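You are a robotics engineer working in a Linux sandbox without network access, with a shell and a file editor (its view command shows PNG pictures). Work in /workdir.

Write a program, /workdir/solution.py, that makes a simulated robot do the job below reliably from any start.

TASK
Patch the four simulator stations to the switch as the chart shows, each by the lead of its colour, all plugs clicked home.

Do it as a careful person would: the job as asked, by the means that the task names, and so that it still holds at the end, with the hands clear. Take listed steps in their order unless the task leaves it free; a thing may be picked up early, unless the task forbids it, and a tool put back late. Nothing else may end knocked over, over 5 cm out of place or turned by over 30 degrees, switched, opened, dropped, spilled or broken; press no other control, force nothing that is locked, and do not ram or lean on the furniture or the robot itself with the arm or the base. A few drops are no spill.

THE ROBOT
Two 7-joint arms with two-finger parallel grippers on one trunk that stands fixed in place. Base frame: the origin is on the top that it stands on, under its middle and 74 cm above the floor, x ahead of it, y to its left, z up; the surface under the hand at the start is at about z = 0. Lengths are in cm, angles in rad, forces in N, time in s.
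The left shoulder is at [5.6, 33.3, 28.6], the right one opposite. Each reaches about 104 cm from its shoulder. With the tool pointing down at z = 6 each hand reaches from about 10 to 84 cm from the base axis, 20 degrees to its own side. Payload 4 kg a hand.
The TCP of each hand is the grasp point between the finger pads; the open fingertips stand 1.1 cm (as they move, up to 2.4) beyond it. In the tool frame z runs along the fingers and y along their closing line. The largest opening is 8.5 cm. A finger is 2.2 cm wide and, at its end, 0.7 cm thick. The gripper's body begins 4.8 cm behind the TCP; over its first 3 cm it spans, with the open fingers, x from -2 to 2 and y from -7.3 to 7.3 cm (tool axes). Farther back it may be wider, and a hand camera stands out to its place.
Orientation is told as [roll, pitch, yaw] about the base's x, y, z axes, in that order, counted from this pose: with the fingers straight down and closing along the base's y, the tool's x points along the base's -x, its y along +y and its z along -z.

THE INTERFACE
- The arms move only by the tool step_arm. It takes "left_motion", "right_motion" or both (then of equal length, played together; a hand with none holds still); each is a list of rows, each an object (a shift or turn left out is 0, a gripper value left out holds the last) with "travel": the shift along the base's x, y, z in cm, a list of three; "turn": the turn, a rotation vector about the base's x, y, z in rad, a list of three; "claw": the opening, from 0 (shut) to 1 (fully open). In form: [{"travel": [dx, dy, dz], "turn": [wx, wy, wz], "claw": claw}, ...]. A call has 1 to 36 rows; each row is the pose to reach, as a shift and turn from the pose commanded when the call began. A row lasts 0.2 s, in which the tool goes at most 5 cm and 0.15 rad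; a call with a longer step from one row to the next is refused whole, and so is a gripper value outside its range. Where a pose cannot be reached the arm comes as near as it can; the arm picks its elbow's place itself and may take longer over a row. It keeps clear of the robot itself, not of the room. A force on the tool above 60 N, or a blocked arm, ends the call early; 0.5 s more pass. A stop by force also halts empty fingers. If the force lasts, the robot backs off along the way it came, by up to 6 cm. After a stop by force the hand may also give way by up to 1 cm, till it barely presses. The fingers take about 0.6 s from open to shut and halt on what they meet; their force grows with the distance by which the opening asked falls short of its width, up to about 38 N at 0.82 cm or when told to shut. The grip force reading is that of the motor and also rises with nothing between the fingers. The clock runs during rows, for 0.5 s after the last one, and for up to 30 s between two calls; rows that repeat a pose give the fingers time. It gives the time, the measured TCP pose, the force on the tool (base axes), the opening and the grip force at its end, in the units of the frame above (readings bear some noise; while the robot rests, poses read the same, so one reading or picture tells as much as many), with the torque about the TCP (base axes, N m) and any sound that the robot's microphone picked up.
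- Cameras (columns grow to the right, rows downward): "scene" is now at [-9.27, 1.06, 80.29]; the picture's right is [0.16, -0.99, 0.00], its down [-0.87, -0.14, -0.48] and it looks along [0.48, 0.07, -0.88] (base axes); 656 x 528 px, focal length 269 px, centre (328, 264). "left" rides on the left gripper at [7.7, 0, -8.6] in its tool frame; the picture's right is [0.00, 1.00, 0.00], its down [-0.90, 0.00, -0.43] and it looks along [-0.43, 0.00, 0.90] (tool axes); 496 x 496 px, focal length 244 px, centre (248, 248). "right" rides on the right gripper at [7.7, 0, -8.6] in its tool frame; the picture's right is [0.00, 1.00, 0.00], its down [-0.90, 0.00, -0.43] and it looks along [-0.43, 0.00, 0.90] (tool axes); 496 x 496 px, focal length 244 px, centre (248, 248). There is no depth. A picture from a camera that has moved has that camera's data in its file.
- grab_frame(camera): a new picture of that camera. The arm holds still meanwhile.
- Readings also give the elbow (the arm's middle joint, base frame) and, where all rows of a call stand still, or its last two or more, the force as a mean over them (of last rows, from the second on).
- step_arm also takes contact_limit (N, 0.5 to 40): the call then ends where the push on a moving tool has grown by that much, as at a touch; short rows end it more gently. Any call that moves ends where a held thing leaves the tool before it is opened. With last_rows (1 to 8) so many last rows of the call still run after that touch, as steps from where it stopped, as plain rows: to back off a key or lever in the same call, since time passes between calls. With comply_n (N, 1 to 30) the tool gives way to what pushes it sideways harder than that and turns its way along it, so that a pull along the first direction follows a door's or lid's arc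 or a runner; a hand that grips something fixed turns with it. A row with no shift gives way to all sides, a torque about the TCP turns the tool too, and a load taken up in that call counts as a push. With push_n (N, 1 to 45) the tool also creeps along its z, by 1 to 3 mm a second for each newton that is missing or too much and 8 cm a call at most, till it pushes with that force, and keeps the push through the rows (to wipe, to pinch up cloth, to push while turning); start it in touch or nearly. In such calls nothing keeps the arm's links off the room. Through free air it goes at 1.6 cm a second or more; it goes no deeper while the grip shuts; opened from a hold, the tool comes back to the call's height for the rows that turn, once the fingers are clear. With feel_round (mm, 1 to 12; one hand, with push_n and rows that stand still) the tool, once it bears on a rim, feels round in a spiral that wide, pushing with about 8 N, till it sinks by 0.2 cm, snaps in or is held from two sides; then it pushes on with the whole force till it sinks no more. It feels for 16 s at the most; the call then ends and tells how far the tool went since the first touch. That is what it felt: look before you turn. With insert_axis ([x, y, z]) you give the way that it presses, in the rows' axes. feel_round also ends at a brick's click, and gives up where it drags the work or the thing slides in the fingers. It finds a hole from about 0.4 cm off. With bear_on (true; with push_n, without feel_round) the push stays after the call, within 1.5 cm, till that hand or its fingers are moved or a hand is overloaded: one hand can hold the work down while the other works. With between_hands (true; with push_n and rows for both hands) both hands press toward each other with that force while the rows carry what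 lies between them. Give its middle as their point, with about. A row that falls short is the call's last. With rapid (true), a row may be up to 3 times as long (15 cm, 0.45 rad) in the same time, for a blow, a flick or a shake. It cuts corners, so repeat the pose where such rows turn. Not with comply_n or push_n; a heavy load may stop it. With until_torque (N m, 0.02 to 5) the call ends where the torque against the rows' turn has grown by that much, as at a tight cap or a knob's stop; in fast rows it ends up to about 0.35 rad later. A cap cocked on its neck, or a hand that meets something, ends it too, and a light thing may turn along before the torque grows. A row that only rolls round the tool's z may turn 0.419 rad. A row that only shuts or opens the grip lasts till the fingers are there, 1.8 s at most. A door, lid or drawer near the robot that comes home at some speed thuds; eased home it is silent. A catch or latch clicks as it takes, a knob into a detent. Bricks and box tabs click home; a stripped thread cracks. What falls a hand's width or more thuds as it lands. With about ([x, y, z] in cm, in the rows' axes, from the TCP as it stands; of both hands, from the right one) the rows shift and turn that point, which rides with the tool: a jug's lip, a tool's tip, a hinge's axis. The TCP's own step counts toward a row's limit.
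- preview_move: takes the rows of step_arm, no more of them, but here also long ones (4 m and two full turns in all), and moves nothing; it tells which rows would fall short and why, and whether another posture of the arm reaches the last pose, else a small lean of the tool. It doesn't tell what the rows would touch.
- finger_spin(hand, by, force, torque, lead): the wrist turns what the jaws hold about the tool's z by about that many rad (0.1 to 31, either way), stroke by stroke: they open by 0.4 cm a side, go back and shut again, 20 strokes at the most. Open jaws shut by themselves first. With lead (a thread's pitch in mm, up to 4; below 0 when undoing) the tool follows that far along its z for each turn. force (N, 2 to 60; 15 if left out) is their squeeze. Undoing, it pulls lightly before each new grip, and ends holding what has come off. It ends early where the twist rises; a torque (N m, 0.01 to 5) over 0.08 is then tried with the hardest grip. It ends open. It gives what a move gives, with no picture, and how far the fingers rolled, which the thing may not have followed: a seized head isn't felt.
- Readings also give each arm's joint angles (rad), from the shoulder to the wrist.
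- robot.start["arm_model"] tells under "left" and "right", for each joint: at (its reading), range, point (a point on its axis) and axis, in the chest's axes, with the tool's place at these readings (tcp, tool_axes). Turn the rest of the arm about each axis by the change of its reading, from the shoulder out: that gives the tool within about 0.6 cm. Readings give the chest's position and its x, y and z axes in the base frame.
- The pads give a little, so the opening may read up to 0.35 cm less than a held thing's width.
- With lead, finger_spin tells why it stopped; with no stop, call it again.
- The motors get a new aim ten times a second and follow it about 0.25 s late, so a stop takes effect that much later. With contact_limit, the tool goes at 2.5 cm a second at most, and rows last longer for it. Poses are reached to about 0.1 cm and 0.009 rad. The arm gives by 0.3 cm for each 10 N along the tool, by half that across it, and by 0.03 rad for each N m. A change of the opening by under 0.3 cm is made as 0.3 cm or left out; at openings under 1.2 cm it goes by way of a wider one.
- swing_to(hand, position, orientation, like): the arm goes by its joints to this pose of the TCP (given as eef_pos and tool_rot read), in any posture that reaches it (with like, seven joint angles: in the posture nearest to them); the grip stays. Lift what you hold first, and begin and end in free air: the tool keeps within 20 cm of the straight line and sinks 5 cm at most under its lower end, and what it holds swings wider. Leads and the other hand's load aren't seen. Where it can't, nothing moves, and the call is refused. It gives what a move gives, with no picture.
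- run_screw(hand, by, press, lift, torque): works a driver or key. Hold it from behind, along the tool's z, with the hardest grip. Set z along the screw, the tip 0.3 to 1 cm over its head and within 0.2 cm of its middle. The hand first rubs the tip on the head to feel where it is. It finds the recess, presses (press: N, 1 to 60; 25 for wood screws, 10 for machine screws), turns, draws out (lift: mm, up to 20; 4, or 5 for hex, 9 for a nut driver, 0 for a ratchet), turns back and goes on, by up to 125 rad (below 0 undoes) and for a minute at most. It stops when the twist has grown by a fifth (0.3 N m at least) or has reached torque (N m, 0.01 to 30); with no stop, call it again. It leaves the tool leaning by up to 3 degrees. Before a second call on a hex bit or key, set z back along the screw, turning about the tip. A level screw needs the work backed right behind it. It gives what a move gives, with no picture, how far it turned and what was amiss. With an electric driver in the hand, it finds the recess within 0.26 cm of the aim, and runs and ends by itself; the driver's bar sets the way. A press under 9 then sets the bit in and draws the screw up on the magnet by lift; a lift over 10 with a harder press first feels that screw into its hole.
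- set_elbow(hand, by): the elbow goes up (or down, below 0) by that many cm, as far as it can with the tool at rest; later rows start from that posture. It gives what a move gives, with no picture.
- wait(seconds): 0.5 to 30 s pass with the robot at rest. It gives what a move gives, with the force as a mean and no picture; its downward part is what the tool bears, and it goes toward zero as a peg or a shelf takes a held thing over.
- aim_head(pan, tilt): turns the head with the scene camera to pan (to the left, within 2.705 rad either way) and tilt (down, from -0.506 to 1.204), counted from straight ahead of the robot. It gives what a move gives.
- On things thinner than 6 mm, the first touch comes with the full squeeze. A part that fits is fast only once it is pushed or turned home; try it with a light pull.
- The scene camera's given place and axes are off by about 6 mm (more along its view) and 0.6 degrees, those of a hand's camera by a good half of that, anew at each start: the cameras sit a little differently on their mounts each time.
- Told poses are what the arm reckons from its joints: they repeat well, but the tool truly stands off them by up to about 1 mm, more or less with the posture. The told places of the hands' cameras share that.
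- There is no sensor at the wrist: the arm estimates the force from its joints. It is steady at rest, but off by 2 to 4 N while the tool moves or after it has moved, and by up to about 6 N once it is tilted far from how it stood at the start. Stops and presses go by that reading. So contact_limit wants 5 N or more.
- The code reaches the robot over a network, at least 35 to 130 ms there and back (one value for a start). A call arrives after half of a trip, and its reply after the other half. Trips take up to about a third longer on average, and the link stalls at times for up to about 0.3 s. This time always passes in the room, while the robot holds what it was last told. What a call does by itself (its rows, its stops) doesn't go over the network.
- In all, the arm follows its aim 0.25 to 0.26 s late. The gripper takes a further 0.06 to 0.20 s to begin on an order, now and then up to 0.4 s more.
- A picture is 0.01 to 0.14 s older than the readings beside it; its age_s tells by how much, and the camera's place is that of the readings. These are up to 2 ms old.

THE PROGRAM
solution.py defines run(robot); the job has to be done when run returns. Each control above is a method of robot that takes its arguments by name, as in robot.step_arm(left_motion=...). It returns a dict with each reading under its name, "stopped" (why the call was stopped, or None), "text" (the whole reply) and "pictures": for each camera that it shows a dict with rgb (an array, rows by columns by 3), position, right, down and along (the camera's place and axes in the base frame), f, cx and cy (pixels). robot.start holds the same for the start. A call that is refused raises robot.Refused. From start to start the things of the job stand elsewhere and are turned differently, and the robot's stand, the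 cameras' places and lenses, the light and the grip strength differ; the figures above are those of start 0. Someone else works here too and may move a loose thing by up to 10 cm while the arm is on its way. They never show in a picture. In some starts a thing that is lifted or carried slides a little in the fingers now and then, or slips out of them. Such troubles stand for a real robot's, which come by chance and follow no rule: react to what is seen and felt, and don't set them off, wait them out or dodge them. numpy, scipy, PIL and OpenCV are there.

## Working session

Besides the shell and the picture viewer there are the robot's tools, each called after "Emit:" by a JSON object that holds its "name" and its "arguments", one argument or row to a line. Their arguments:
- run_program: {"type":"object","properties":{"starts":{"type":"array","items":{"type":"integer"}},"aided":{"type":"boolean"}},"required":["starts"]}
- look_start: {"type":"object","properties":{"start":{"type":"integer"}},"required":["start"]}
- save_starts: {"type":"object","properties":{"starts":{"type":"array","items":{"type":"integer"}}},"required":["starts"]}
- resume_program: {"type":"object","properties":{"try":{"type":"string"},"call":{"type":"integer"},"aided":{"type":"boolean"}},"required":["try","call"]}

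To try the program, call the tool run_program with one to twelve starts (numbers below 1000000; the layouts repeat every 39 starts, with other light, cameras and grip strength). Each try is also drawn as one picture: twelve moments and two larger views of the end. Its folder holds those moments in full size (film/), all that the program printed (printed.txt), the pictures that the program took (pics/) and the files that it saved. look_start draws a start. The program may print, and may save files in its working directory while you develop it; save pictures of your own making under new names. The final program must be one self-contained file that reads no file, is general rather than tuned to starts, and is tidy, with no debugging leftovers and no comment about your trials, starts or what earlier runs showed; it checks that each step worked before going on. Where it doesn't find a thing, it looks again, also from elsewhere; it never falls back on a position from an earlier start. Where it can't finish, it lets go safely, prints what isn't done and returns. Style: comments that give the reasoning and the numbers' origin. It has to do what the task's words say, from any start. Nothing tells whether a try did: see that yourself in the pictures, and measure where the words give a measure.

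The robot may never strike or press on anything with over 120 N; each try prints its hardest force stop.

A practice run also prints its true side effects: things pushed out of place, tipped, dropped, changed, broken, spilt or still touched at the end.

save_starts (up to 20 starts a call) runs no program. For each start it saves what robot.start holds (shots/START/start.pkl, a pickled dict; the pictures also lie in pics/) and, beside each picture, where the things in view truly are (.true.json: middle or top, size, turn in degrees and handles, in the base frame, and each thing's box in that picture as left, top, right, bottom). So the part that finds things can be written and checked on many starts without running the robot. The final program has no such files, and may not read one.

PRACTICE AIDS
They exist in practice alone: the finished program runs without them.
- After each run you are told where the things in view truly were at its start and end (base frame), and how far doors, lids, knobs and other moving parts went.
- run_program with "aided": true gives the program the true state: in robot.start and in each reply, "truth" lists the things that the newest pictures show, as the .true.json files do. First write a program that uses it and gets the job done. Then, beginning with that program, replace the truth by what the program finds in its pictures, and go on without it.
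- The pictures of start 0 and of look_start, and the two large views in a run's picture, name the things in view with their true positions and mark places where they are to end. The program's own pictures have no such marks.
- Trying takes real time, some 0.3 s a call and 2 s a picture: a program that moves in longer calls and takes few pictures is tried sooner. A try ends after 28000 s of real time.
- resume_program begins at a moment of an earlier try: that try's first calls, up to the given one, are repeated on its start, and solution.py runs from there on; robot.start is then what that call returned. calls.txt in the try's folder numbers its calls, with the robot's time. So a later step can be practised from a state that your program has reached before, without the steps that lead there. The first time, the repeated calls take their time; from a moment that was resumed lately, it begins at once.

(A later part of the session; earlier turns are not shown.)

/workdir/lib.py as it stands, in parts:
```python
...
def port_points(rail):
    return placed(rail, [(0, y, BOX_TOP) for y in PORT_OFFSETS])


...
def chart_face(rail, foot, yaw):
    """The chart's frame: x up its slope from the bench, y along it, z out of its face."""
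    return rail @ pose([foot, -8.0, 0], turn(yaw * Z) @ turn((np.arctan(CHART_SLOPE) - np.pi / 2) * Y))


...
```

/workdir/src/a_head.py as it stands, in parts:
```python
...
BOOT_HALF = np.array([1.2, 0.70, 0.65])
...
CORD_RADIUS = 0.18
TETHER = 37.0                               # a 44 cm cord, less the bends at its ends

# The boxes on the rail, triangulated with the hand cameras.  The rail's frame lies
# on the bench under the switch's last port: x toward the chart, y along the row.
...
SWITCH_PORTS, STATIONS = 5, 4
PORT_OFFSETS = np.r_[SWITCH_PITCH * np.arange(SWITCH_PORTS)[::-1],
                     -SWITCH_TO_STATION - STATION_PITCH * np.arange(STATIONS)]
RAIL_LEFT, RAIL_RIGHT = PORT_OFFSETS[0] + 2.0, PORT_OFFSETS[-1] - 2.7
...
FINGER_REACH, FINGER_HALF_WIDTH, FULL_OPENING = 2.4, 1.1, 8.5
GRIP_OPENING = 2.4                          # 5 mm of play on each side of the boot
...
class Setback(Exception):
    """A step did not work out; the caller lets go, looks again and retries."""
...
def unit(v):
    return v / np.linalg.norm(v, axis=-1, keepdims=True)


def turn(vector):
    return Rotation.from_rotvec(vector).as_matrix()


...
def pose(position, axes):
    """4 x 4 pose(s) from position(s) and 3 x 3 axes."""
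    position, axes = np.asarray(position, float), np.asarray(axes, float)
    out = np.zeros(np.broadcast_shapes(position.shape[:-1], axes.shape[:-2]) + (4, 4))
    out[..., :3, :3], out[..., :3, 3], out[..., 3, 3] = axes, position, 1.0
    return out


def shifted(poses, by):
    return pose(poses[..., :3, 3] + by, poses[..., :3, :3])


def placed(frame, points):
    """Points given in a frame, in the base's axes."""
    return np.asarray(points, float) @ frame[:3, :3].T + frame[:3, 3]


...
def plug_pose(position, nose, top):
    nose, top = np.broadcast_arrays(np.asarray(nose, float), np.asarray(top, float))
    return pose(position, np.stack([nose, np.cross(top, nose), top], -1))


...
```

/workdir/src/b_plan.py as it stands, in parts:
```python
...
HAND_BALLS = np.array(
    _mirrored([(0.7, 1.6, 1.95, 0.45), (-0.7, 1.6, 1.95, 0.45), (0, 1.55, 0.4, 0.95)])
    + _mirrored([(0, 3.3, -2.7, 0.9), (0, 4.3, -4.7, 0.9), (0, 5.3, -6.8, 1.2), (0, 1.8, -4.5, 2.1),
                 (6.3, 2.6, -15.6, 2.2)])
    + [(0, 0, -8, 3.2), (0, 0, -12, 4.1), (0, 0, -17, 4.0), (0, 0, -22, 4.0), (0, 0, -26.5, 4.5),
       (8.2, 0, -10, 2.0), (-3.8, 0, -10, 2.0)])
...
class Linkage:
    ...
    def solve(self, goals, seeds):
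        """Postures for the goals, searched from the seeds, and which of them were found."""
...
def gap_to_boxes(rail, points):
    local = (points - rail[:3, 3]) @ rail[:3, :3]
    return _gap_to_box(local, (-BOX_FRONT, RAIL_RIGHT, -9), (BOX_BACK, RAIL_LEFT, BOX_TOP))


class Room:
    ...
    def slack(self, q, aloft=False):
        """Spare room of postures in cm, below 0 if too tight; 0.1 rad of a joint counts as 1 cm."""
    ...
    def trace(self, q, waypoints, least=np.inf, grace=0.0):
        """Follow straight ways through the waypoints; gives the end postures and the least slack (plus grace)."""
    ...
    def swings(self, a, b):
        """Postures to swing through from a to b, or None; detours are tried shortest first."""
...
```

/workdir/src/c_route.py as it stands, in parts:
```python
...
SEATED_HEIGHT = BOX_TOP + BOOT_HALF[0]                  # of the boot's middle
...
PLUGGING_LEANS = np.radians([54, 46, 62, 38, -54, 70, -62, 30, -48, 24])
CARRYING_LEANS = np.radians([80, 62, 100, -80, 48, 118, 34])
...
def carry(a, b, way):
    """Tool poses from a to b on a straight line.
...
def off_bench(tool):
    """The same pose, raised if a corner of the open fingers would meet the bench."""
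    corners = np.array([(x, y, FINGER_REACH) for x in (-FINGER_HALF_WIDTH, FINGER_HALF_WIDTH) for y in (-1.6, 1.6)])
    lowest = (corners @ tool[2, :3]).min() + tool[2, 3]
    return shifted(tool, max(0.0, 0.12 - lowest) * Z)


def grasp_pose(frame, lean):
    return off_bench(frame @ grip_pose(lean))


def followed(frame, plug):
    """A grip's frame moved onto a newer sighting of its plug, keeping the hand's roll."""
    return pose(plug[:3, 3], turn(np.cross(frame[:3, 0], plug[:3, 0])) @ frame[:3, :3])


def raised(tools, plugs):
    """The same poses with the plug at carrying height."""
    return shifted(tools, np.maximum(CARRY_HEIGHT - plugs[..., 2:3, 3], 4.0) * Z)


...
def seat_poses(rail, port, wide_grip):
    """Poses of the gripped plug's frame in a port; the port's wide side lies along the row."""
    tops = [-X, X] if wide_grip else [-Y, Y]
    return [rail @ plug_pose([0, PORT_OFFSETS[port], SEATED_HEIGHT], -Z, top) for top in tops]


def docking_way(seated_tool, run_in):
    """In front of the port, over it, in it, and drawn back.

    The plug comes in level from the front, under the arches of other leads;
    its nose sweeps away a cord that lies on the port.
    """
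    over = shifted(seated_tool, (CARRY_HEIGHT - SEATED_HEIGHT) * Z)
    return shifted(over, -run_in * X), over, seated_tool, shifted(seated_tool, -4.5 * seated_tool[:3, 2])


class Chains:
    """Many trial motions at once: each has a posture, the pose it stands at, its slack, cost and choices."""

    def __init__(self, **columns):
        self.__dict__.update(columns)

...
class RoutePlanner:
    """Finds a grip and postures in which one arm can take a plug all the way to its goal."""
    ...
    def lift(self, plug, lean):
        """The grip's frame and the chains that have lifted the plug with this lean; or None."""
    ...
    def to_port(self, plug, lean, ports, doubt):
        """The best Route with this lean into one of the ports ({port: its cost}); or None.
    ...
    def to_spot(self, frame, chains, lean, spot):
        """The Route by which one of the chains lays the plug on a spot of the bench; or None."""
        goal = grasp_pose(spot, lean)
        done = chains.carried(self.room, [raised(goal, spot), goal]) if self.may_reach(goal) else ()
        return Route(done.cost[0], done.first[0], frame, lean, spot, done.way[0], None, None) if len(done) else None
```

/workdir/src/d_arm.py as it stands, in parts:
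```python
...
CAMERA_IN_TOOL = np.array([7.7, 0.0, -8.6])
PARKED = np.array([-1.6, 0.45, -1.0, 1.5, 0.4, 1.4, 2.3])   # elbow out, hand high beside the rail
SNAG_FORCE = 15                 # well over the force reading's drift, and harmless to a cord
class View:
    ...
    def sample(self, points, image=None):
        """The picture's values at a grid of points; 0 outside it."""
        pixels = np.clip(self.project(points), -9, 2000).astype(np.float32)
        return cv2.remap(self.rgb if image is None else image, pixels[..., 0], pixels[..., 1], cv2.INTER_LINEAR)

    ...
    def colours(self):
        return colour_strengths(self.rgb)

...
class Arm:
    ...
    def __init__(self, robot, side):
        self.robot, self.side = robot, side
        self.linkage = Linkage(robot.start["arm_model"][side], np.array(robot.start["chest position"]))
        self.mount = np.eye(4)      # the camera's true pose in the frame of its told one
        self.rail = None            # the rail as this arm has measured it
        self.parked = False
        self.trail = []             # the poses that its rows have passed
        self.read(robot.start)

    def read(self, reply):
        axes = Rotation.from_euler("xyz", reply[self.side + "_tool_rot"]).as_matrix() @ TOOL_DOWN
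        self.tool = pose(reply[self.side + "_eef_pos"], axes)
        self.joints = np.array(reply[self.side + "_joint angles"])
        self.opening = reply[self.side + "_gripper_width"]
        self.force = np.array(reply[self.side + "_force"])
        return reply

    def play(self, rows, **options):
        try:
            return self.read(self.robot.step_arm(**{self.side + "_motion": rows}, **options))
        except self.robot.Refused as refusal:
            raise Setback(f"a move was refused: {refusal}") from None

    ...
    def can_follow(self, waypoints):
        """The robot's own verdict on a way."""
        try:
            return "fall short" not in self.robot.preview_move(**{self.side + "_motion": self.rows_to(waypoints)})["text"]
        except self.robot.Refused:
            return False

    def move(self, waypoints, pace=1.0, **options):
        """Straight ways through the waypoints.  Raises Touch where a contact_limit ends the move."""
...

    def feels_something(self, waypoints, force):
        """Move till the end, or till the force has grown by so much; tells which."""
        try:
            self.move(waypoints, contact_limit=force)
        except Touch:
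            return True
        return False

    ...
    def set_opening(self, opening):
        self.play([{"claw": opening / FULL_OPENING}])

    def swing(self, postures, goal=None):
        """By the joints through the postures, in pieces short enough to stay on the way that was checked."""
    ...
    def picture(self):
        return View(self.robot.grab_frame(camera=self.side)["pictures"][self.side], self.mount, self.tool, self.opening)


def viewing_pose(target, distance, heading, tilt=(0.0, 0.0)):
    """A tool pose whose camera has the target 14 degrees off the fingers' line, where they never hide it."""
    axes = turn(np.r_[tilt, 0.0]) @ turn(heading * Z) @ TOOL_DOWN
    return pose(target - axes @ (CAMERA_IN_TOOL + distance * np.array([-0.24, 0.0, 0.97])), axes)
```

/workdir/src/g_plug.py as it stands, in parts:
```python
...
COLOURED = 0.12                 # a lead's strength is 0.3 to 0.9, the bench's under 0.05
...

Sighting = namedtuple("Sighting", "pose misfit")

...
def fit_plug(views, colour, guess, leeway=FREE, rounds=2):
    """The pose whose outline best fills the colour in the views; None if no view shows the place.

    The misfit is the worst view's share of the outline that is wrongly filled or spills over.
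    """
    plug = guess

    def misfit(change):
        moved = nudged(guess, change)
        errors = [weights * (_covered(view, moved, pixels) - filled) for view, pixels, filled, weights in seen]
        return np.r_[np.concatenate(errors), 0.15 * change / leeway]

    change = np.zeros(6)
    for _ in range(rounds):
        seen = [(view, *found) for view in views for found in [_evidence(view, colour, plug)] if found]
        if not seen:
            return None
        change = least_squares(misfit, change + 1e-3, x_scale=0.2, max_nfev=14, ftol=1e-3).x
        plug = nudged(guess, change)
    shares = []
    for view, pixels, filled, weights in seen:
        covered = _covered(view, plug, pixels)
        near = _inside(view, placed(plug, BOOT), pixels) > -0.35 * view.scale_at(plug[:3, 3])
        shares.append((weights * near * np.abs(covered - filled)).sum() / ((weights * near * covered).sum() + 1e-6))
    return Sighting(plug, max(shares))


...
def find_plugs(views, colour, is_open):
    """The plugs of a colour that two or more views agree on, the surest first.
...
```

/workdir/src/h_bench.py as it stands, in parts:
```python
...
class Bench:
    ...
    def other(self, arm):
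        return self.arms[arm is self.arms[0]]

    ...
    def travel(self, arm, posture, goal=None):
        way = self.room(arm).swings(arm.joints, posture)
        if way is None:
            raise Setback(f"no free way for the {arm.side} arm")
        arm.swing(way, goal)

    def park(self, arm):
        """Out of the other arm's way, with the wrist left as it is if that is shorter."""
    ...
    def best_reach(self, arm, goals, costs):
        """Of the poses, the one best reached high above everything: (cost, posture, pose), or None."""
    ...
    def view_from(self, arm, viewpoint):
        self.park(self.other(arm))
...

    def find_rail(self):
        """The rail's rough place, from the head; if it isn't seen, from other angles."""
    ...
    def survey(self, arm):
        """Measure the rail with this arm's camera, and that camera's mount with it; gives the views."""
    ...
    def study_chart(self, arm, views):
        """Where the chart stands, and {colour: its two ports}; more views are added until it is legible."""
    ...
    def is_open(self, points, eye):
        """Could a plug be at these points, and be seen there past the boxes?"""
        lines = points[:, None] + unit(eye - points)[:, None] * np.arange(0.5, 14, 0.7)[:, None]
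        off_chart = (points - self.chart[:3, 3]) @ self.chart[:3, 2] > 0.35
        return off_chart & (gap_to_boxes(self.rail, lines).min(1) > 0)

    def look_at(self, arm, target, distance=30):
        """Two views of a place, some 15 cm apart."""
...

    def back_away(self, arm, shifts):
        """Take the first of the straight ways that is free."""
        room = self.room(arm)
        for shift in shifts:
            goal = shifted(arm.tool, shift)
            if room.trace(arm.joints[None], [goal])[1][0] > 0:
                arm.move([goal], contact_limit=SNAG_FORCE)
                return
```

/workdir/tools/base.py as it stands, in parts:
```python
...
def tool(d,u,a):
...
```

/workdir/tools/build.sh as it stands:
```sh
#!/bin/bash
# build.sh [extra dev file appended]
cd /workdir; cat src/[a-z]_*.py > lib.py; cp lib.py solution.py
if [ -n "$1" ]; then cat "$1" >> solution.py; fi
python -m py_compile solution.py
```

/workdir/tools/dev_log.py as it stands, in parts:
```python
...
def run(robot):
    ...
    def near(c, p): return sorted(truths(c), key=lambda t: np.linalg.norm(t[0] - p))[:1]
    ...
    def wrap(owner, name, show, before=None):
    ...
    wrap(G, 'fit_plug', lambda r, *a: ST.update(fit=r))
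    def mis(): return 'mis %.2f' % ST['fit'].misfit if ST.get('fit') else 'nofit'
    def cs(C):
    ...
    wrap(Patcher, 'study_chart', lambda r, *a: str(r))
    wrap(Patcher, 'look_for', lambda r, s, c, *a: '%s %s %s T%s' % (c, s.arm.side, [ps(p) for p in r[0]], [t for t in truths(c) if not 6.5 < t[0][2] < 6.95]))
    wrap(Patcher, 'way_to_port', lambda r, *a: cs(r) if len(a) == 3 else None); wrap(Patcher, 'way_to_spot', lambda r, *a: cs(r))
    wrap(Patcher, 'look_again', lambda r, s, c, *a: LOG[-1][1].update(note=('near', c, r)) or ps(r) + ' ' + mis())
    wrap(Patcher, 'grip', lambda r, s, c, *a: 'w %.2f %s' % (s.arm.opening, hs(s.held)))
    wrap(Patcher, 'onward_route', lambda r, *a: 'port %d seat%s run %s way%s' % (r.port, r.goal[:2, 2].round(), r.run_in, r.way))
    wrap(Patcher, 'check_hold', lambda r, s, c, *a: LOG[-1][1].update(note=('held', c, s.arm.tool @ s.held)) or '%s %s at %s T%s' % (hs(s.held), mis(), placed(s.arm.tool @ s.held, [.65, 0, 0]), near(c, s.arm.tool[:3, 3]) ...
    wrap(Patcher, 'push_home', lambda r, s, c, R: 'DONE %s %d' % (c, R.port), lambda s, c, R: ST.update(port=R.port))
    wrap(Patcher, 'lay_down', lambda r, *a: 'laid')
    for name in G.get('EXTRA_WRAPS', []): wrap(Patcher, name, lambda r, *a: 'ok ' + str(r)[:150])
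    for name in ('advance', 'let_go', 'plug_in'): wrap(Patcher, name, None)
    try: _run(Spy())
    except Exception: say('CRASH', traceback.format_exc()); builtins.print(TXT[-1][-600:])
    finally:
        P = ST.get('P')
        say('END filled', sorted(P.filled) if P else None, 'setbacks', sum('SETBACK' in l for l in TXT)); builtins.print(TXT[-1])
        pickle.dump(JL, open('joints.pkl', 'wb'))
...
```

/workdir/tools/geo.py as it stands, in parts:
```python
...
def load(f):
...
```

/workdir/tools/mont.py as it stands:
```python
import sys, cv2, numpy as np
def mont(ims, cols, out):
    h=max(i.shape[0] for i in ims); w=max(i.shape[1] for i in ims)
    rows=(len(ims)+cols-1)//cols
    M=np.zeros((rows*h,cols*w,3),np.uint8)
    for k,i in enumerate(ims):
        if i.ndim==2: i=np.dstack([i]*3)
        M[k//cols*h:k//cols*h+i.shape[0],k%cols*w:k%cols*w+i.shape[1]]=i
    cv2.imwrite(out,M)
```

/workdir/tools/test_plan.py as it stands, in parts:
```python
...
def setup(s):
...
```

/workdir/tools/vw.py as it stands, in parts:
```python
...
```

```bash
cd /workdir; cp -r src old/src_016; python - <<'E'
def sub(p,*pairs):
    s=open(p).read()
    for a,b in pairs:
        assert s.count(a)==1,(p,a,s.count(a))
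        s=s.replace(a,b)
    open(p,'w').write(s)

sub('src/a_head.py',('''TETHER = 37.0                               # a 44 cm cord, less the bends at its ends
''','''TETHER = 37.0                               # a 44 cm cord, less the bends at its ends
ARCH_REACH = 10.0                           # a patched lead's arch sags this far before the ports
'''))

sub('src/d_arm.py',('''        self.trail = []             # the poses that its rows have passed
''','''        self.trail = []             # the poses that its rows have passed
        self.heard = ""             # the sounds during its moves
'''),('''        self.force = np.array(reply[self.side + "_force"])
''','''        self.force = np.array(reply[self.side + "_force"])
        self.heard += "".join(line for line in reply["text"].splitlines() if line.startswith("heard"))
'''))

sub('src/g_plug.py',('Sighting = namedtuple("Sighting", "pose misfit")','Sighting = namedtuple("Sighting", "pose misfit unfilled")'),
('''    The misfit is the worst view's share of the outline that is wrongly filled or spills over.
''','''    The misfit is the worst view's share of the outline that is unfilled or spills over.
    A cord behind the plug also spills over, so the unfilled share is given by itself, too.
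'''),
('''        shares.append((weights * near * np.abs(covered - filled)).sum() / ((weights * near * covered).sum() + 1e-6))
    return Sighting(plug, max(shares))''','''        errors = np.array([np.abs(covered - filled), np.maximum(covered - filled, 0)])
        shares.append(errors @ (weights * near) / (covered @ (weights * near) + 1e-6))
    return Sighting(plug, *np.max(shares, 0))'''))

sub('src/h_bench.py',('''        way = self.room(arm).swings(arm.joints, posture)
        if way is None:
            raise Setback(f"no free way for the {arm.side} arm")
        arm.swing(way, goal)
''','''        """Swing to a posture; from a tight place, the hand first edges out in a straight line."""
        for _ in range(3):
            way = self.room(arm).swings(arm.joints, posture)
            if way is not None:
                arm.swing(way, goal)
                return
            self.back_away(arm, [far * unit(way) for far in (7, 3)
                                 for way in (Z, Z - X, Z + Y, Z - Y, -arm.tool[:3, 2], -X, Y, -Y)])
        raise Setback(f"no free way for the {arm.side} arm")
'''),
('self.chart[:3, 2] > 0.35','self.chart[:3, 2] > 1.2'),
('''    def back_away(self, arm, shifts):
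        """Take the first of the straight ways that is free."""
        room = self.room(arm)
        for shift in shifts:
            goal = shifted(arm.tool, shift)
            if room.trace(arm.joints[None], [goal])[1][0] > 0:
                arm.move([goal], contact_limit=SNAG_FORCE)
                return
''','''    def look_across(self, arm, place, across):
        """A view of a place from 30 degrees or more toward either end of a direction; a list of one, or empty."""
        tilts = [far * np.array([np.cos(angle), np.sin(angle)]) for far in (0.4, 0.65) for angle in np.arange(8) * np.pi / 4]
        goals = np.array([viewing_pose(place, far, heading, tilt)
                          for far in (23, 29) for heading in (0, 0.8, -0.8) for tilt in tilts])
        sights = goals[:, :3, :3] @ CAMERA_IN_TOOL + goals[:, :3, 3] - place
        slants = np.abs(unit(sights) @ across)
        good = (slants > 0.5) & self.is_open(np.tile(place, (len(goals), 1)), place + sights)
        costs = 0.15 * np.linalg.norm(sights, axis=1) - 4 * slants
        viewpoint = good.any() and self.best_reach(arm, goals[good], costs[good])
        return [self.view_from(arm, viewpoint)] if viewpoint else []

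    def back_away(self, arm, shifts):
        """Take the first of the straight ways that is free, or no tighter than where the arm is."""
        room = self.room(arm)
        grace = max(0.15 - room.slack(arm.joints[None])[0], 0)
        for shift in shifts:
            goal = shifted(arm.tool, shift)
            if room.trace(arm.joints[None], [goal], grace=grace)[1][0] > 0:
                arm.move([goal], contact_limit=SNAG_FORCE)
                return

    def withdraw(self, arm):
        """Out from under the leads' arches on the level, as the hand came; rising there, it would hook one."""
        front = (placed(arm.tool, HAND_BALLS[:, :3])[:, 0] + HAND_BALLS[:, 3]).max()
        depth = min(front - self.rail[0, 3] + ARCH_REACH, 15)
        if self.filled and depth > 2:
            self.back_away(arm, [share * depth * (aside - X) for share in (1, 0.7, 0.4)
                                 for aside in (0, 0.3 * Z, 0.4 * Y, -0.4 * Y)])
        rise = min(18 - arm.tool[2, 3], 8)
        if rise > 2:
            self.back_away(arm, [rise * way for way in (Z, Z - 0.6 * X, -arm.tool[:3, 2], Z / 2)])
'''))

sub('src/c_route.py',('''    return shifted(over, -run_in * X), over, seated_tool, shifted(seated_tool, -4.5 * seated_tool[:3, 2])
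''','''    return shifted(over, -run_in * X), over, seated_tool, shifted(seated_tool, -4.5 * seated_tool[:3, 2])


def shoulder_pose(tool, seat):
    """The hand, turned as it is, with its fingertips' lowest corner on the rear of a seated boot."""
    corner = placed(tool, [-np.sign(tool[2, 0]) * FINGER_HALF_WIDTH, 0, FINGER_REACH])
    return shifted(tool, seat[:3, 3] + BOOT_HALF[0] * Z - corner)
'''))
E
cat > src/i_job.py <<'E'

# Leeways for fit_plug.  The bench fixes a flat plug's height, roll and pitch, and a tipped one's roll;
# the fingers fix nearly all; a port leaves only the depth free.
FLAT = np.array([2.0, 2.0, 0.05, 0.02, 0.01, 1.0])
TIPPED = np.array([2.0, 2.0, 2.0, 0.02, 1.0, 1.0])
IN_HAND = np.array([0.3, 0.05, 0.03, 0.02, 0.01, 0.03])
IN_PORT = np.array([2.0, 0.1, 0.05, 0.01, 0.01, 0.01])
UNLATCHED = 0.5                 # a plug that hasn't clicked stands this much higher in its port
QUARTER_ROLL = pose([0, 0, 0], turn(np.pi / 2 * X))

Choice = namedtuple("Choice", "cost arm plug route")
Attempt = namedtuple("Attempt", "arm lean place")


class Patcher(Bench):
    """The job: one plug after the other from the bench into its port."""

    def __init__(self, robot):
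        super().__init__(robot)
        self.patches = {}           # colour: its two ports
        self.last_seen = {}         # colour: where its loose plugs were
        self.felt = None            # a loose plug's pose with its wide side as the fingers have felt it
        self.attempts = []          # the grips tried since the last progress
        self.held = None            # the held plug's frame in the tool's
        self.arm = self.arms[0]

    def able_arms(self):
        return [arm for arm in (self.arm, self.other(self.arm)) if arm.rail is not None]

    def open_ports(self, colour):
        return [port for port in self.patches[colour] if port not in self.filled]

    # ---- finding a lead's plugs

    def is_seated(self, plug):
        middles = port_points(self.rail)[list(self.filled)] + BOOT_HALF[0] * Z
        return (np.linalg.norm(middles - plug[:3, 3], axis=1) < 1.2).any()

    def in_port(self, colour, port, views):
        """The Sighting of a plug that would stand in the port; None if no view shows the place."""
        return fit_plug(views, colour, shifted(seat_poses(self.arm.rail, port, True)[0], UNLATCHED / 2 * Z), IN_PORT)

    def plugs_near(self, colour, target):
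        """The lead's loose plugs round a place, and the views that show them."""
        for arm in self.able_arms():
            views = self.look_at(arm, target)
            if len(views) > 1:
                self.arm = arm
                fits = [self.in_port(colour, port, views) for port in self.open_ports(colour)]
                fits = [fit for fit in fits if fit and fit.unfilled < 0.15] + find_plugs(views, colour, self.is_open)
                return [fit.pose for fit in fits if not self.is_seated(fit.pose)][:len(self.open_ports(colour))], views
        return [], []

    def look_for(self, colour):
        """The lead's loose plugs and the views that show them; first where they were, then all round."""
        targets = [placed(self.rail, place) for place in
                   ((-10, -4, 0), (-8, -20, 0), (-8, 14, 0), (3, -14, 3), (3, 6, 3), (-20, -4, 0))]
        if colour in self.last_seen:
            targets.insert(0, self.last_seen[colour])
        for target in targets:
            plugs, views = self.plugs_near(colour, target)
            if plugs:
                self.last_seen[colour] = np.mean([plug[:3, 3] for plug in plugs], 0)
                # From above, a plug that its cord has tipped looks much like a flat one.
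                views += self.look_across(self.arm, plugs[0][:3, 3], unit(np.cross(Z, plugs[0][:3, 0] + 1e-3 * Y)))
                fits = [fit_plug(views, colour, plug) for plug in plugs]
                return [self.settled(colour, fit.pose if fit and fit.unfilled < 0.25 else plug, views)
                        for fit, plug in zip(fits, plugs)], views
        raise Setback(f"no loose {colour} plug was found")

    def was_felt(self, plug):
        return (self.felt is not None and np.linalg.norm(self.felt[:3, 3] - plug[:3, 3]) < 1.5
                and self.felt[:3, 0] @ plug[:3, 0] > 0.85)

    def settled(self, colour, plug, views):
        """A plug on the bench has its wide or its narrow face down; it lies flat, or tipped by 0.2 onto its nose."""
        if plug[2, 3] > 1.5 or abs(plug[2, 0]) > 0.4:
            return plug
        tipped = abs(plug[2, 0]) > 0.09
        nose = plug[:3, 0] if tipped else unit(plug[:3, 0] * [1, 1, 0])
        side, leeway = unit(np.cross(nose, Z)), TIPPED if tipped else FLAT
        faces = [(plug_pose([*plug[:2, 3], plug[2, 3] if tipped else half], nose, top), leeway[order]) for half, top, order in
                 ((BOOT_HALF[2], np.cross(side, nose), [0, 1, 2, 3, 4, 5]), (BOOT_HALF[1], side, [0, 2, 1, 3, 5, 4]))]
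        if self.was_felt(plug):
            faces = [faces[int(abs(self.felt[2, 1]) > abs(self.felt[2, 2]))]]
        free = fit_plug(views, colour, plug, rounds=1)
        fits = [fit for guess, leeway in faces for fit in [fit_plug(views, colour, guess, leeway)] if fit]
        # The free fit always matches a little better, as it also fits the pictures' faults.
        if free and fits and min(fit.misfit for fit in fits) < free.misfit + 0.04:
            return min(fits, key=lambda fit: fit.misfit).pose
        return plug

    def look_again(self, colour, plug, views):
        """A new picture joins the views; the plug must still be where they have it."""
        views.append(self.arm.picture())
        fit = fit_plug(views, colour, plug)
        if fit is None or fit.unfilled > 0.25 or np.linalg.norm(fit.pose[:3, 3] - plug[:3, 3]) > 1.5:
            raise Setback(f"the {colour} plug is not where it was")
        return self.settled(colour, fit.pose, views)

    # ---- choosing what to do with them

    def planner(self, arm):
        return RoutePlanner(self.room(arm, PARKED), arm.joints)

    def reluctance(self, arm, plug, lean=None):
        """The cost of doing again what has failed: the same grip, or any grip on the same plug."""
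        return sum(2.5 * (attempt.arm is arm and attempt.lean == lean)
                   + 4.0 * (np.linalg.norm(attempt.place - plug[:3, 3]) < 2) for attempt in self.attempts)

    def port_costs(self, colour, plug):
        """The nearer port comes first: that way the lead's other end is dragged least."""
        ports = self.open_ports(colour)
        far = np.linalg.norm(port_points(self.rail)[ports] - plug[:3, 3], axis=1)
        return dict(zip(ports, 0.15 * (far - far.min())))

    def way_to_port(self, colour, plugs, leans=PLUGGING_LEANS, limit=np.inf):
        """The best Choice that takes one of the plugs into a port; or None."""
        depths = [(self.rail[:3, 3] - plug[:3, 3]) @ self.rail[:3, 0] for plug in plugs]
        # A plug close before the boxes goes first, or its own cord would drag it against them.
        options = [(2.5 * (arm is not self.arm) + 6 * (min(depths) < min(depth, 9.5)) + 0.3 * rank
                    + self.reluctance(arm, plug, lean), arm, plug, lean)
                   for arm in self.able_arms() for plug, depth in zip(plugs, depths) for rank, lean in enumerate(leans)]
        best = None
        for cost, arm, plug, lean in sorted(options, key=lambda option: option[0]):
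            if cost + 2.5 > (best.cost if best else limit):         # no route costs much less than 2.5
                break
            doubt = 0.0 if self.was_felt(plug) else 2.0
            route = self.planner(arm).to_port(plug, lean, self.port_costs(colour, plug), doubt)
            if route and cost + route.cost < (best.cost if best else limit):
                best = Choice(cost + route.cost, arm, plug, route)
        return best

    def free_spots(self, colour, plug, plugs, views):
        """Places and directions to lay a plug down in, the best first.

        A bent cord flings a released plug round, so it should trail straight behind it.
        """
        places = [placed(self.rail, [x, y, BOOT_HALF[2]]) for x in np.arange(-8, -30, -3.5)
                  for y in np.arange(RAIL_RIGHT - 2, RAIL_LEFT + 1, 3.5)]
        places = np.array([place for place in places
                           if place[0] > 12 and all(np.linalg.norm(place - other[:3, 3]) > 4 for other in plugs)])
        angles = np.arange(16) * np.pi / 8
        spots = plug_pose(places[:, None], np.c_[np.cos(angles), np.sin(angles), 0 * angles], Z).reshape(-1, 4, 4)
        outline = np.array([(x, y, -0.4) for x in np.arange(-3, 3.1, 0.75) for y in np.arange(-2.25, 2.3, 0.75)])
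        points = outline @ np.swapaxes(spots[:, :3, :3], 1, 2) + spots[:, None, :3, 3]
        # A cord on the bench shows at the same place in all views; one in the air doesn't.
        bare, seen = False, False
        for view in views:
            others = np.max([image for name, image in view.colours.items() if name != colour], 0) > COLOURED
            sees = view.sample(points, view.unhidden) > 0
            bare |= sees & (view.sample(points, cv2.dilate(np.uint8(others), np.ones((7, 7)))) == 0)
            seen |= sees
        pull = (spots[:, :3, 3] - (plug[:3, 3] - 10 * plug[:3, 0]))[:, :2]
        bend = np.arccos(np.clip((unit(pull) * spots[:, :2, 0]).sum(1), -1, 1))
        shift = np.linalg.norm(spots[:, :2, 3] - plug[:2, 3], axis=1)
        costs = (6.0 * (seen & ~bare).any(1) + 2.0 * (~seen).mean(1) + 5 * bend + 0.15 * shift
                 + 0.5 * np.maximum(10 - np.linalg.norm(pull, axis=1), 0))
        usable = gap_to_boxes(self.rail, points).min(1) > 2.5                       # off the rail's base plate
        for port in set(self.patches[colour]) & set(self.filled):
            anchor = port_points(self.rail)[port]
            usable &= np.linalg.norm(spots[:, :3, 3] - 4 * spots[:, :3, 0] - anchor, axis=1) < TETHER - 7
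        return spots[usable][np.argsort(costs[usable])]

    def way_to_spot(self, colour, plugs, views):
        """A Choice that lays a plug where it can be taken to its port from, or at least elsewhere; or None."""
        elsewhere = None
        for arm, plug in sorted(product(self.able_arms(), plugs), key=lambda pair: self.reluctance(*pair)):
            planner = self.planner(arm)
            leans = sorted(CARRYING_LEANS, key=lambda lean: self.reluctance(arm, plug, lean))
            lifts = list(islice(((lean, *lift) for lean in leans for lift in [planner.lift(plug, lean)] if lift), 3))
            routes = (next(filter(None, (planner.to_spot(frame, chains, lean, spot) for lean, frame, chains in lifts)), None)
                      for spot in self.free_spots(colour, plug, plugs, views)[:150 if lifts else 0])
            for route in islice(filter(None, routes), 20):
                lying = route.goal @ np.linalg.inv(route.frame) @ plug
                if self.way_to_port(colour, [lying], PLUGGING_LEANS[:4], 14):
                    return Choice(route.cost, arm, plug, route)
                elsewhere = elsewhere or Choice(route.cost, arm, plug, route)
        return elsewhere

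    # ---- handling a plug

    def can_carry(self, grasp, route):
        """The robot's own verdict on the way from the grasp to the route's goal."""
        above, goal = raised(grasp, route.frame), grasp_pose(route.goal, route.lean)
        ending = [raised(goal, route.goal), goal] if route.port is None else list(docking_way(goal, route.run_in))
        return self.arm.can_follow([grasp, above] + carry(above, ending[0], route.way) + ending[1:])

    def grip(self, colour, plug, route, views):
        """Come down over the plug, looking twice on the way, and close on it; gives the grip's frame."""
        arm, grasp = self.arm, grasp_pose(route.frame, route.lean)
        self.travel(arm, route.posture, raised(grasp, route.frame))
        if not self.can_carry(grasp, route):
            raise Setback(f"the {arm.side} arm can't follow the route for the {colour} plug")
        plug = self.look_again(colour, plug, views)
        arm.move([shifted(grasp_pose(followed(route.frame, plug), route.lean), 2.2 * Z)], contact_limit=SNAG_FORCE)
        frame = followed(route.frame, self.look_again(colour, plug, views))
        grasp = grasp_pose(frame, route.lean)
        if arm.feels_something([shifted(grasp, 1.5 * Z), grasp], 10):
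            raise Setback(f"the fingers met something over the {colour} plug")
        arm.set_opening(0.0)
        if arm.opening < 0.9:
            raise Setback(f"the fingers missed the {colour} boot")
        # The fingers have centred the plug and turned it parallel to them.
        held = np.linalg.inv(arm.tool) @ frame
        nose = unit(held[:3, 0] * [1, 0, 1])
        self.held = plug_pose(held[:3, 3] * [1, 0, 1], nose, np.cross(nose, Y * np.sign(held[1, 1])))
        arm.trail = [arm.tool]
        return arm.tool @ self.held

    def check_hold(self, colour):
        """See the plug in the fingers, and follow it if it has slid a little."""
        arm = self.arm
        fit = arm.opening > 1.0 and fit_plug([arm.picture()], colour, arm.tool @ self.held, IN_HAND)
        if not fit or fit.misfit > 0.45 or fit.unfilled > 0.25:
            raise Setback(f"the {colour} plug has slipped")
        self.held = np.linalg.inv(arm.tool) @ fit.pose

    def lay_down(self, colour, frame, route):
        arm, goal = self.arm, off_bench(route.goal @ np.linalg.inv(self.held))
        above = raised(arm.tool, frame)
        arm.move([above] + carry(above, raised(goal, route.goal), route.way), contact_limit=SNAG_FORCE)
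        if arm.opening < 0.9:
            raise Setback(f"the {colour} plug has slipped")
        arm.feels_something([goal], 8)
        self.held, self.last_seen[colour] = None, route.goal[:3, 3]
        self.let_go()

    def onward_route(self, colour, frame, route):
        """The opening tells across which side the plug is held; the route is planned anew for that."""
        arm = self.arm
        if not 2 * BOOT_HALF[2] - 0.12 < arm.opening < 2 * BOOT_HALF[1] + 0.07:
            raise Setback(f"the fingers closed to {arm.opening:.2f} cm, not squarely on the {colour} boot")
        wide_grip = arm.opening > BOOT_HALF[1] + BOOT_HALF[2]
        self.felt = frame if wide_grip else frame @ QUARTER_ROLL
        for port in sorted(self.open_ports(colour), key=lambda port: port != route.port):
            onward = self.planner(arm).onward(arm.tool, frame, route.lean, port, wide_grip)
            if onward and self.can_carry(arm.tool, onward):
                self.felt = None
                return onward
        raise Setback(f"as it is held, the {colour} plug can't reach a port")

    def press_boot(self, seated, seat):
        """Let go of a plug that stands in its port, shut the fingers round its cord and press on its boot.

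        Released, the plug straightens up in the port; and on the boot's rear the fingers can't slip.
        """
        arm, on_boot, self.held = self.arm, shoulder_pose(seated, seat), None
        arm.set_opening(GRIP_OPENING)
        arm.move([shifted(seated, (on_boot[2, 3] - seated[2, 3] + UNLATCHED + 0.6) * Z),
                  shifted(on_boot, (UNLATCHED + 0.6) * Z)], contact_limit=SNAG_FORCE)
        arm.set_opening(0.0)
        # The arm gives by 0.6 cm under the 30 N at which this push ends.
        arm.feels_something([shifted(on_boot, -0.7 * Z)], 30, pace=0.06)
        arm.set_opening(GRIP_OPENING)

    def push_home(self, colour, route):
        """Feel for the port and push till the latch clicks; gives the pose to draw the hand back to."""
        arm = self.arm
        for spiral in (4, 7):
            self.check_hold(colour)
            front, over, seated, drawn = docking_way(route.goal @ np.linalg.inv(self.held), route.run_in)
            arm.move([over], contact_limit=SNAG_FORCE)
            arm.heard = ""
            # The latch takes at a little over 20 N.
            arm.play([{"travel": [0, 0, 0]}] * 5, push_n=32, feel_round=spiral, insert_axis=[0, 0, -1])
            miss = (arm.tool @ self.held - route.goal)[:3, 3]
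            entered, keeled_over = miss[2] < UNLATCHED + 0.05, np.linalg.norm(miss[:2]) > 0.8
            if entered and not keeled_over and "snap" not in arm.heard:
                self.press_boot(seated, route.goal)
            if "snap" in arm.heard and np.linalg.norm(miss) < 1.5:
                return drawn
            if self.held is None:
                arm.move([drawn], contact_limit=SNAG_FORCE)
                self.last_seen[colour] = route.goal[:3, 3]
                break
            arm.move([shifted(arm.tool, (over[2, 3] - arm.tool[2, 3]) * Z), front], contact_limit=SNAG_FORCE)
            if entered:             # the plug has turned in the fingers, so it has to be gripped anew
                break
        raise Setback(f"the {colour} plug did not click home")

    def plug_in(self, colour, frame, route):
        arm, route = self.arm, self.onward_route(colour, frame, route)
        arm.move([raised(arm.tool, frame)], contact_limit=SNAG_FORCE)
        self.check_hold(colour)
        front = docking_way(route.goal @ np.linalg.inv(self.held), route.run_in)[0]
        arm.move(carry(arm.tool, front, route.way), contact_limit=SNAG_FORCE)
        drawn = self.push_home(colour, route)
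        self.filled[route.port], self.held, self.attempts = colour, None, []
        arm.set_opening(GRIP_OPENING)
        arm.move([drawn], contact_limit=SNAG_FORCE)
        self.withdraw(arm)

    def let_go(self):
        """Take a held plug back the way it came, open, and withdraw."""
        arm, held, self.held = self.arm, self.held, None
        try:
            if held is not None and arm.opening > 0.9 and len(arm.trail) > 1:
                start, *rest = arm.trail
                way_back = [tool for tool in rest[::-1] if tool[2, 3] > start[2, 3] + 1.2]
                if not arm.feels_something(way_back + [shifted(start, 1.2 * Z)], SNAG_FORCE + 5):
                    arm.feels_something([start], 8)
        except Setback as setback:
            print(setback)
        try:
            arm.set_opening(GRIP_OPENING)
            if arm.tool[2, 3] < 5:
                self.back_away(arm, [3.5 * Z, -4 * arm.tool[:3, 2], 2 * Z])
            if arm.tool[2, 3] < 15:
                self.withdraw(arm)
        except Setback as setback:
            print(setback)

    # ---- the whole job

    def advance(self, colour):
        """One step nearer: a plug goes into a port, or to a better place, or the other arm takes over."""
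        plugs, views = self.look_for(colour)
        # After two grips in vain, the next two are to lay the plug somewhere else.
        choice = len(self.attempts) % 4 < 2 and self.way_to_port(colour, plugs)
        choice = choice or self.way_to_spot(colour, plugs, views) or self.way_to_port(colour, plugs)
        if choice is None:
            raise Setback(f"neither arm can take the {colour} plug")
        _, arm, plug, route = choice
        if arm is not self.arm:
            self.arm = arm
            return
        self.attempts.append(Attempt(arm, route.lean, plug[:3, 3]))
        frame = self.grip(colour, plug, route, views)
        if route.port is None:
            self.lay_down(colour, frame, route)
            self.attempts = []
        else:
            self.plug_in(colour, frame, route)

    def patch(self, colour):
        self.attempts, self.felt = [], None
        for _ in range(9):
            if self.open_ports(colour):
                try:
                    self.advance(colour)
                except Setback as setback:
                    print(setback)
                    self.let_go()

    def inspect(self):
        """A tug on a cord can unlatch its plug: each one is seen from the front, and its port reopened if need be."""
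        for ports in sorted((range(SWITCH_PORTS), range(SWITCH_PORTS, len(PORT_OFFSETS))),
                            key=lambda ports: abs(port_points(self.rail)[ports, 1].mean() - self.arm.tool[1, 3])):
            middle = port_points(self.rail)[ports].mean(0) + BOOT_HALF[0] * Z
            for arm in self.able_arms():
                views = [view for aside in (0.5, -0.5) for view in self.look_across(arm, middle, unit(X + aside * Y))]
                if views:
                    self.arm = arm
                    break
            for port in set(ports) & set(self.filled):
                colour = self.filled[port]
                fit = self.in_port(colour, port, views)
                if fit and (fit.unfilled > 0.35 or fit.pose[2, 3] > SEATED_HEIGHT + 0.6 * UNLATCHED):
                    print(f"the {colour} plug has come out of its port")
                    self.last_seen[self.filled.pop(port)] = fit.pose[:3, 3] - 5 * X

    def measure(self):
        """Each arm measures the ports while they are still open; the first that can also reads the chart."""
        self.find_rail()
        for arm in self.arms:
            arm.set_opening(GRIP_OPENING)
        middle = port_points(self.rail).mean(0)
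        for arm in sorted(self.arms, key=lambda arm: np.linalg.norm(arm.linkage.points[1] - middle)):
            try:
                views, self.arm = self.survey(arm), arm
                self.patches = self.patches or self.study_chart(arm, views)
            except Setback as setback:
                print(setback)
        if not self.patches:
            raise Setback("the chart has not been read")

    def patch_all(self):
        self.measure()
        for _ in range(3):
            # Station by station; a lead that gives trouble waits till the others are out of its way.
            for colour in sorted(self.patches, key=lambda name: self.patches[name][1]):
                self.patch(colour)
            try:
                self.inspect()
            except Setback as setback:
                print(setback)
            if not any(map(self.open_ports, self.patches)):
                return

    def stand_clear(self):
        for arm in (self.arm, self.other(self.arm)):
            try:
                self.park(arm)
            except Setback as setback:
                print(setback)


def run(robot):
    patcher = Patcher(robot)
    try:
        patcher.patch_all()
    except Setback as setback:
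        print(f"Not done: no lead is patched, as {setback}.")
    if patcher.rail is not None:
        patcher.stand_clear()
    for colour in patcher.patches:
        if patcher.open_ports(colour):
            print(f"Not done: {len(patcher.open_ports(colour))} of the {colour} lead's plugs are not in their ports.")
E
python - <<'E'
def sub(p,*pairs):
    s=open(p).read()
    for a,b in pairs:
        assert s.count(a)==1,(p,a,s.count(a))
        s=s.replace(a,b)
    open(p,'w').write(s)
sub('/workdir/src/d_arm.py',('''    def feels_something(self, waypoints, force):''','''    def feels_something(self, waypoints, force, pace=1.0):'''),('self.move(waypoints, contact_limit=force)','self.move(waypoints, pace, contact_limit=force)'))
sub('/workdir/tools/dev_log.py',("return 'mis %.2f' % ST['fit'].misfit if","return 'mis %.2f/%.2f' % ST['fit'][1:] if"),
("    wrap(Patcher, 'lay_down',","""    wrap(Patcher, 'press_boot', lambda r, s, *a: 'heard [%s]' % s.arm.heard)
    wrap(Patcher, 'in_port', lambda r, s, c, p, v: '%s %d %s T%s' % (c, p, r and ('%s %.2f/%.2f' % (np.linalg.solve(s.arm.rail, r.pose)[:3, 3] - [0, PORT_OFFSETS[p], SEATED_HEIGHT], r.misfit, r.unfilled)), near(c, port_points(s.rail)[p])) if p in s.filled or (r and r.unfilled < .3) else None)
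    wrap(Patcher, 'look_across', lambda r, s, arm, p, a: 'none' if not r else None)
    wrap(Patcher, 'withdraw', lambda r, s, arm: 'to %s' % arm.tool[:3, 3])
    wrap(Patcher, 'lay_down',"""))
E
tools/build.sh tools/dev_log.py; python - <<'E'
import pickle
st=pickle.load(open('/workdir/shots/0/start.pkl','rb')); print(list(st)); print(st['text'][:200])
E
```

```text
['stopped', 'text', 'clock', 'left_eef_pos', 'left_tool_rot', 'left_force', 'left_ft_torque', 'left_gripper_width', 'left_grip_force', 'left_joint angles', 'left_elbow', 'right_eef_pos', 'right_tool_rot', 'right_force', 'right_ft_torque', 'right_gripper_width', 'right_grip_force', 'right_joint angles', 'right_elbow', 'chest position', 'chest axes', 'head pan, tilt', 'pictures', 'arm_model']
clock: 0.0
left_eef_pos: [43.62, 32.44, 29.46]
left_tool_rot: [0.0, -0.002, 0.0]
left_force: [0.0, 0.0, 0.0]
left_ft_torque: [0.0, 0.0, 0.0]
left_gripper_width: 8.51
left_grip_force: 0.0
left_joint an
```

```bash
cd /workdir/tools; cat > t24.py <<'E'
from vw import *
from test_plan import setup
import time
class R:
    class Refused(Exception): pass
for s in (2,13):
    st,rail,L,plugs=setup(s); R.start=st; P=Patcher(R); P.rail=rail; P.chart=chart_face(rail,8.5,0)
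    P.filled={0:'yellow',6:'yellow'}
    for a in P.arms: a.rail=rail; a.joints=np.array([.3,.6,-.3,1.6,.2,1.3,2.])
    P.view_from=lambda arm,vp: (round(vp[0],1),(placed(vp[2],CAMERA_IN_TOOL)-tgt).round(),vp[2][:3,3].round())
    for a in P.arms:
        for c,pl in plugs[::2]:
            tgt=pl[:3,3]; t=time.time(); print(s,a.side,c,tgt.round(),pl[:2,0],P.look_across(a,tgt,unit(np.cross(Z,pl[:3,0]))),round(time.time()-t,1))
        for ports in (range(5),range(5,9)):
            tgt=port_points(rail)[ports].mean(0)+1.2*Z
            print(s,a.side,'insp',[P.look_across(a,tgt,unit(X+d*Y)) for d in (.5,-.5)])
V=views('016_start2'); st,rail,L,plugs=setup(2); R.start=st; P=Patcher(R); P.rail=P.arm.rail=pose([36.6,10.99,0],np.eye(3))
for c,p in (('red',2),('red',5),('yellow',0),('yellow',6),('green',4),('green',7),('purple',8),('purple',1)):
    f=P.in_port(c,p,V[64:66]); print(c,p,f and (f.pose[:3,3]-port_points(P.rail)[p]-1.2*Z,round(f.misfit,2),round(f.unfilled,2)))
f=find_plugs(V[64:66],'purple',lambda p,e:np.ones(len(p),bool))[0]; print(f.pose,P.settled('purple',f.pose,V[64:66]))
E
python t24.py
```

```text
2 right red [26. 13.  1.] [ 0.09 -1.  ] [(np.float64(1.2), array([-18.,   0.,  14.]), array([20., 13., 13.]))] 0.0
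2 right yellow [24.  2.  1.] [0.53 0.85] [(np.float64(1.5), array([-11.,   6.,  19.]), array([23.,  6., 14.]))] 0.0
2 right green [14. 14.  1.] [ 0.37 -0.93] [(np.float64(1.9), array([-12.,  -4.,  19.]), array([10., 15., 14.]))] 0.0
2 right purple [15. -4.  1.] [0.02 1.  ] [(np.float64(1.6), array([-15.,   9.,  15.]), array([11.,  2., 12.]))] 0.0
2 right insp [[(np.float64(1.9), array([-21.,  -5.,  19.]), array([25., 18., 23.]))], [(np.float64(2.1), array([-23.,   0.,  18.]), array([25., 17., 23.]))]]
2 right insp [[(np.float64(2.1), array([-21.,  -5.,  19.]), array([25., -5., 23.]))], [(np.float64(2.1), array([-14.,   7.,  24.]), array([32.,  0., 26.]))]]
2 left red [26. 13.  1.] [ 0.09 -1.  ] [(np.float64(1.3), array([-15.,  -9.,  15.]), array([22.,  6., 12.]))] 0.0
2 left yellow [24.  2.  1.] [0.53 0.85] [(np.float64(1.8), array([-12.,   4.,  19.]), array([21.,  1., 14.]))] 0.0
2 left green [14. 14.  1.] [ 0.37 -0.93] [(np.float64(2.6), array([-11.,  -6.,  19.]), array([12., 10., 14.]))] 0.0
2 left purple [15. -4.  1.] [0.02 1.  ] [(np.float64(2.0), array([-15.,  -9.,  15.]), array([ 11., -10.,  12.]))] 0.0
2 left insp [[(np.float64(2.0), array([-14.,  -7.,  24.]), array([32., 12., 26.]))], [(np.float64(3.0), array([-17.,   0.,  23.]), array([30., 17., 26.]))]]
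2 left insp [[(np.float64(2.1), array([-23.,   0.,  18.]), array([25., -5., 23.]))], [(np.float64(1.9), array([-21.,   5.,  19.]), array([25., -6., 23.]))]]
13 right red [22. 13.  1.] [-0.09 -1.  ] [(np.float64(1.6), array([-14.,   0.,  18.]), array([18., 13., 14.]))] 0.0
13 right yellow [19.  1.  1.] [-0.03  1.  ] [(np.float64(1.7), array([-15.,   9.,  15.]), array([15.,  7., 12.]))] 0.0
13 right green [11. 17.  1.] [-0.47 -0.88] [(np.float64(2.5), array([-14.,   0.,  18.]), array([ 7., 17., 14.]))] 0.0
13 right purple [9. 4. 1.] [-0.42  0.91] [] 0.0
13 right insp [[(np.float64(2.0), array([-12., -12.,  23.]), array([27., 17., 26.]))], [(np.float64(2.7), array([-17.,   0.,  23.]), array([25., 22., 26.]))]]
13 right insp [[(np.float64(2.2), array([-15.,  -5.,  24.]), array([25.,  0., 26.]))], [(np.float64(2.3), array([-14.,   7.,  24.]), array([27.,  5., 26.]))]]
13 left red [22. 13.  1.] [-0.09 -1.  ] [(np.float64(1.9), array([-15.,  -9.,  15.]), array([18.,  7., 12.]))] 0.0
13 left yellow [19.  1.  1.] [-0.03  1.  ] [(np.float64(1.6), array([-15.,  -9.,  15.]), array([15., -6., 12.]))] 0.0
13 left green [11. 17.  1.] [-0.47 -0.88] [(np.float64(2.7), array([-17.,   4.,  15.]), array([ 4., 15., 12.]))] 0.0
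13 left purple [9. 4. 1.] [-0.42  0.91] [(np.float64(3.4), array([-17.,  -7.,  22.]), array([ 1., -5., 16.]))] 0.0
13 left insp [[(np.float64(2.2), array([-14.,  -7.,  24.]), array([27., 17., 26.]))], []]
13 left insp [[(np.float64(2.3), array([-14.,  -7.,  24.]), array([27., -6., 26.]))], [(np.float64(2.2), array([-15.,   5.,  24.]), array([25., -1., 26.]))]]
red 2 (array([-0.02,  0.09,  0.05]), np.float64(0.2), np.float64(0.12))
red 5 (array([-0.01,  0.01,  0.1 ]), np.float64(0.11), np.float64(0.04))
yellow 0 None
yellow 6 None
green 4 (array([-0.01,  0.05,  0.07]), np.float64(0.11), np.float64(0.05))
green 7 None
purple 8 (array([-0.01, -0.01,  0.04]), np.float64(0.13), np.float64(0.09))
purple 1 None
[[-0.63 -0.75 -0.21 15.39]
 [ 0.76 -0.65  0.06 -3.99]
 [-0.19 -0.12  0.97  0.98]
 [ 0.    0.    0.    1.  ]] [[-0.62 -0.14  0.77 15.39]
 [ 0.75  0.17  0.64 -4.  ]
 [-0.22  0.98  0.    0.96]
 [ 0.    0.    0.    1.  ]]
```

```bash
cd /workdir; sed -i 's/for aside in (0.5, -0.5) for view in self.look_across(arm, middle, unit(X + aside \* Y))/for across in (X + Y, X - Y) for view in self.look_across(arm, middle, unit(across))/' src/i_job.py; tools/build.sh tools/dev_log.py; free -m | head -2
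```

```text
               total        used        free      shared  buff/cache   available
Mem:            3984         349        3504          13         356        3635
```

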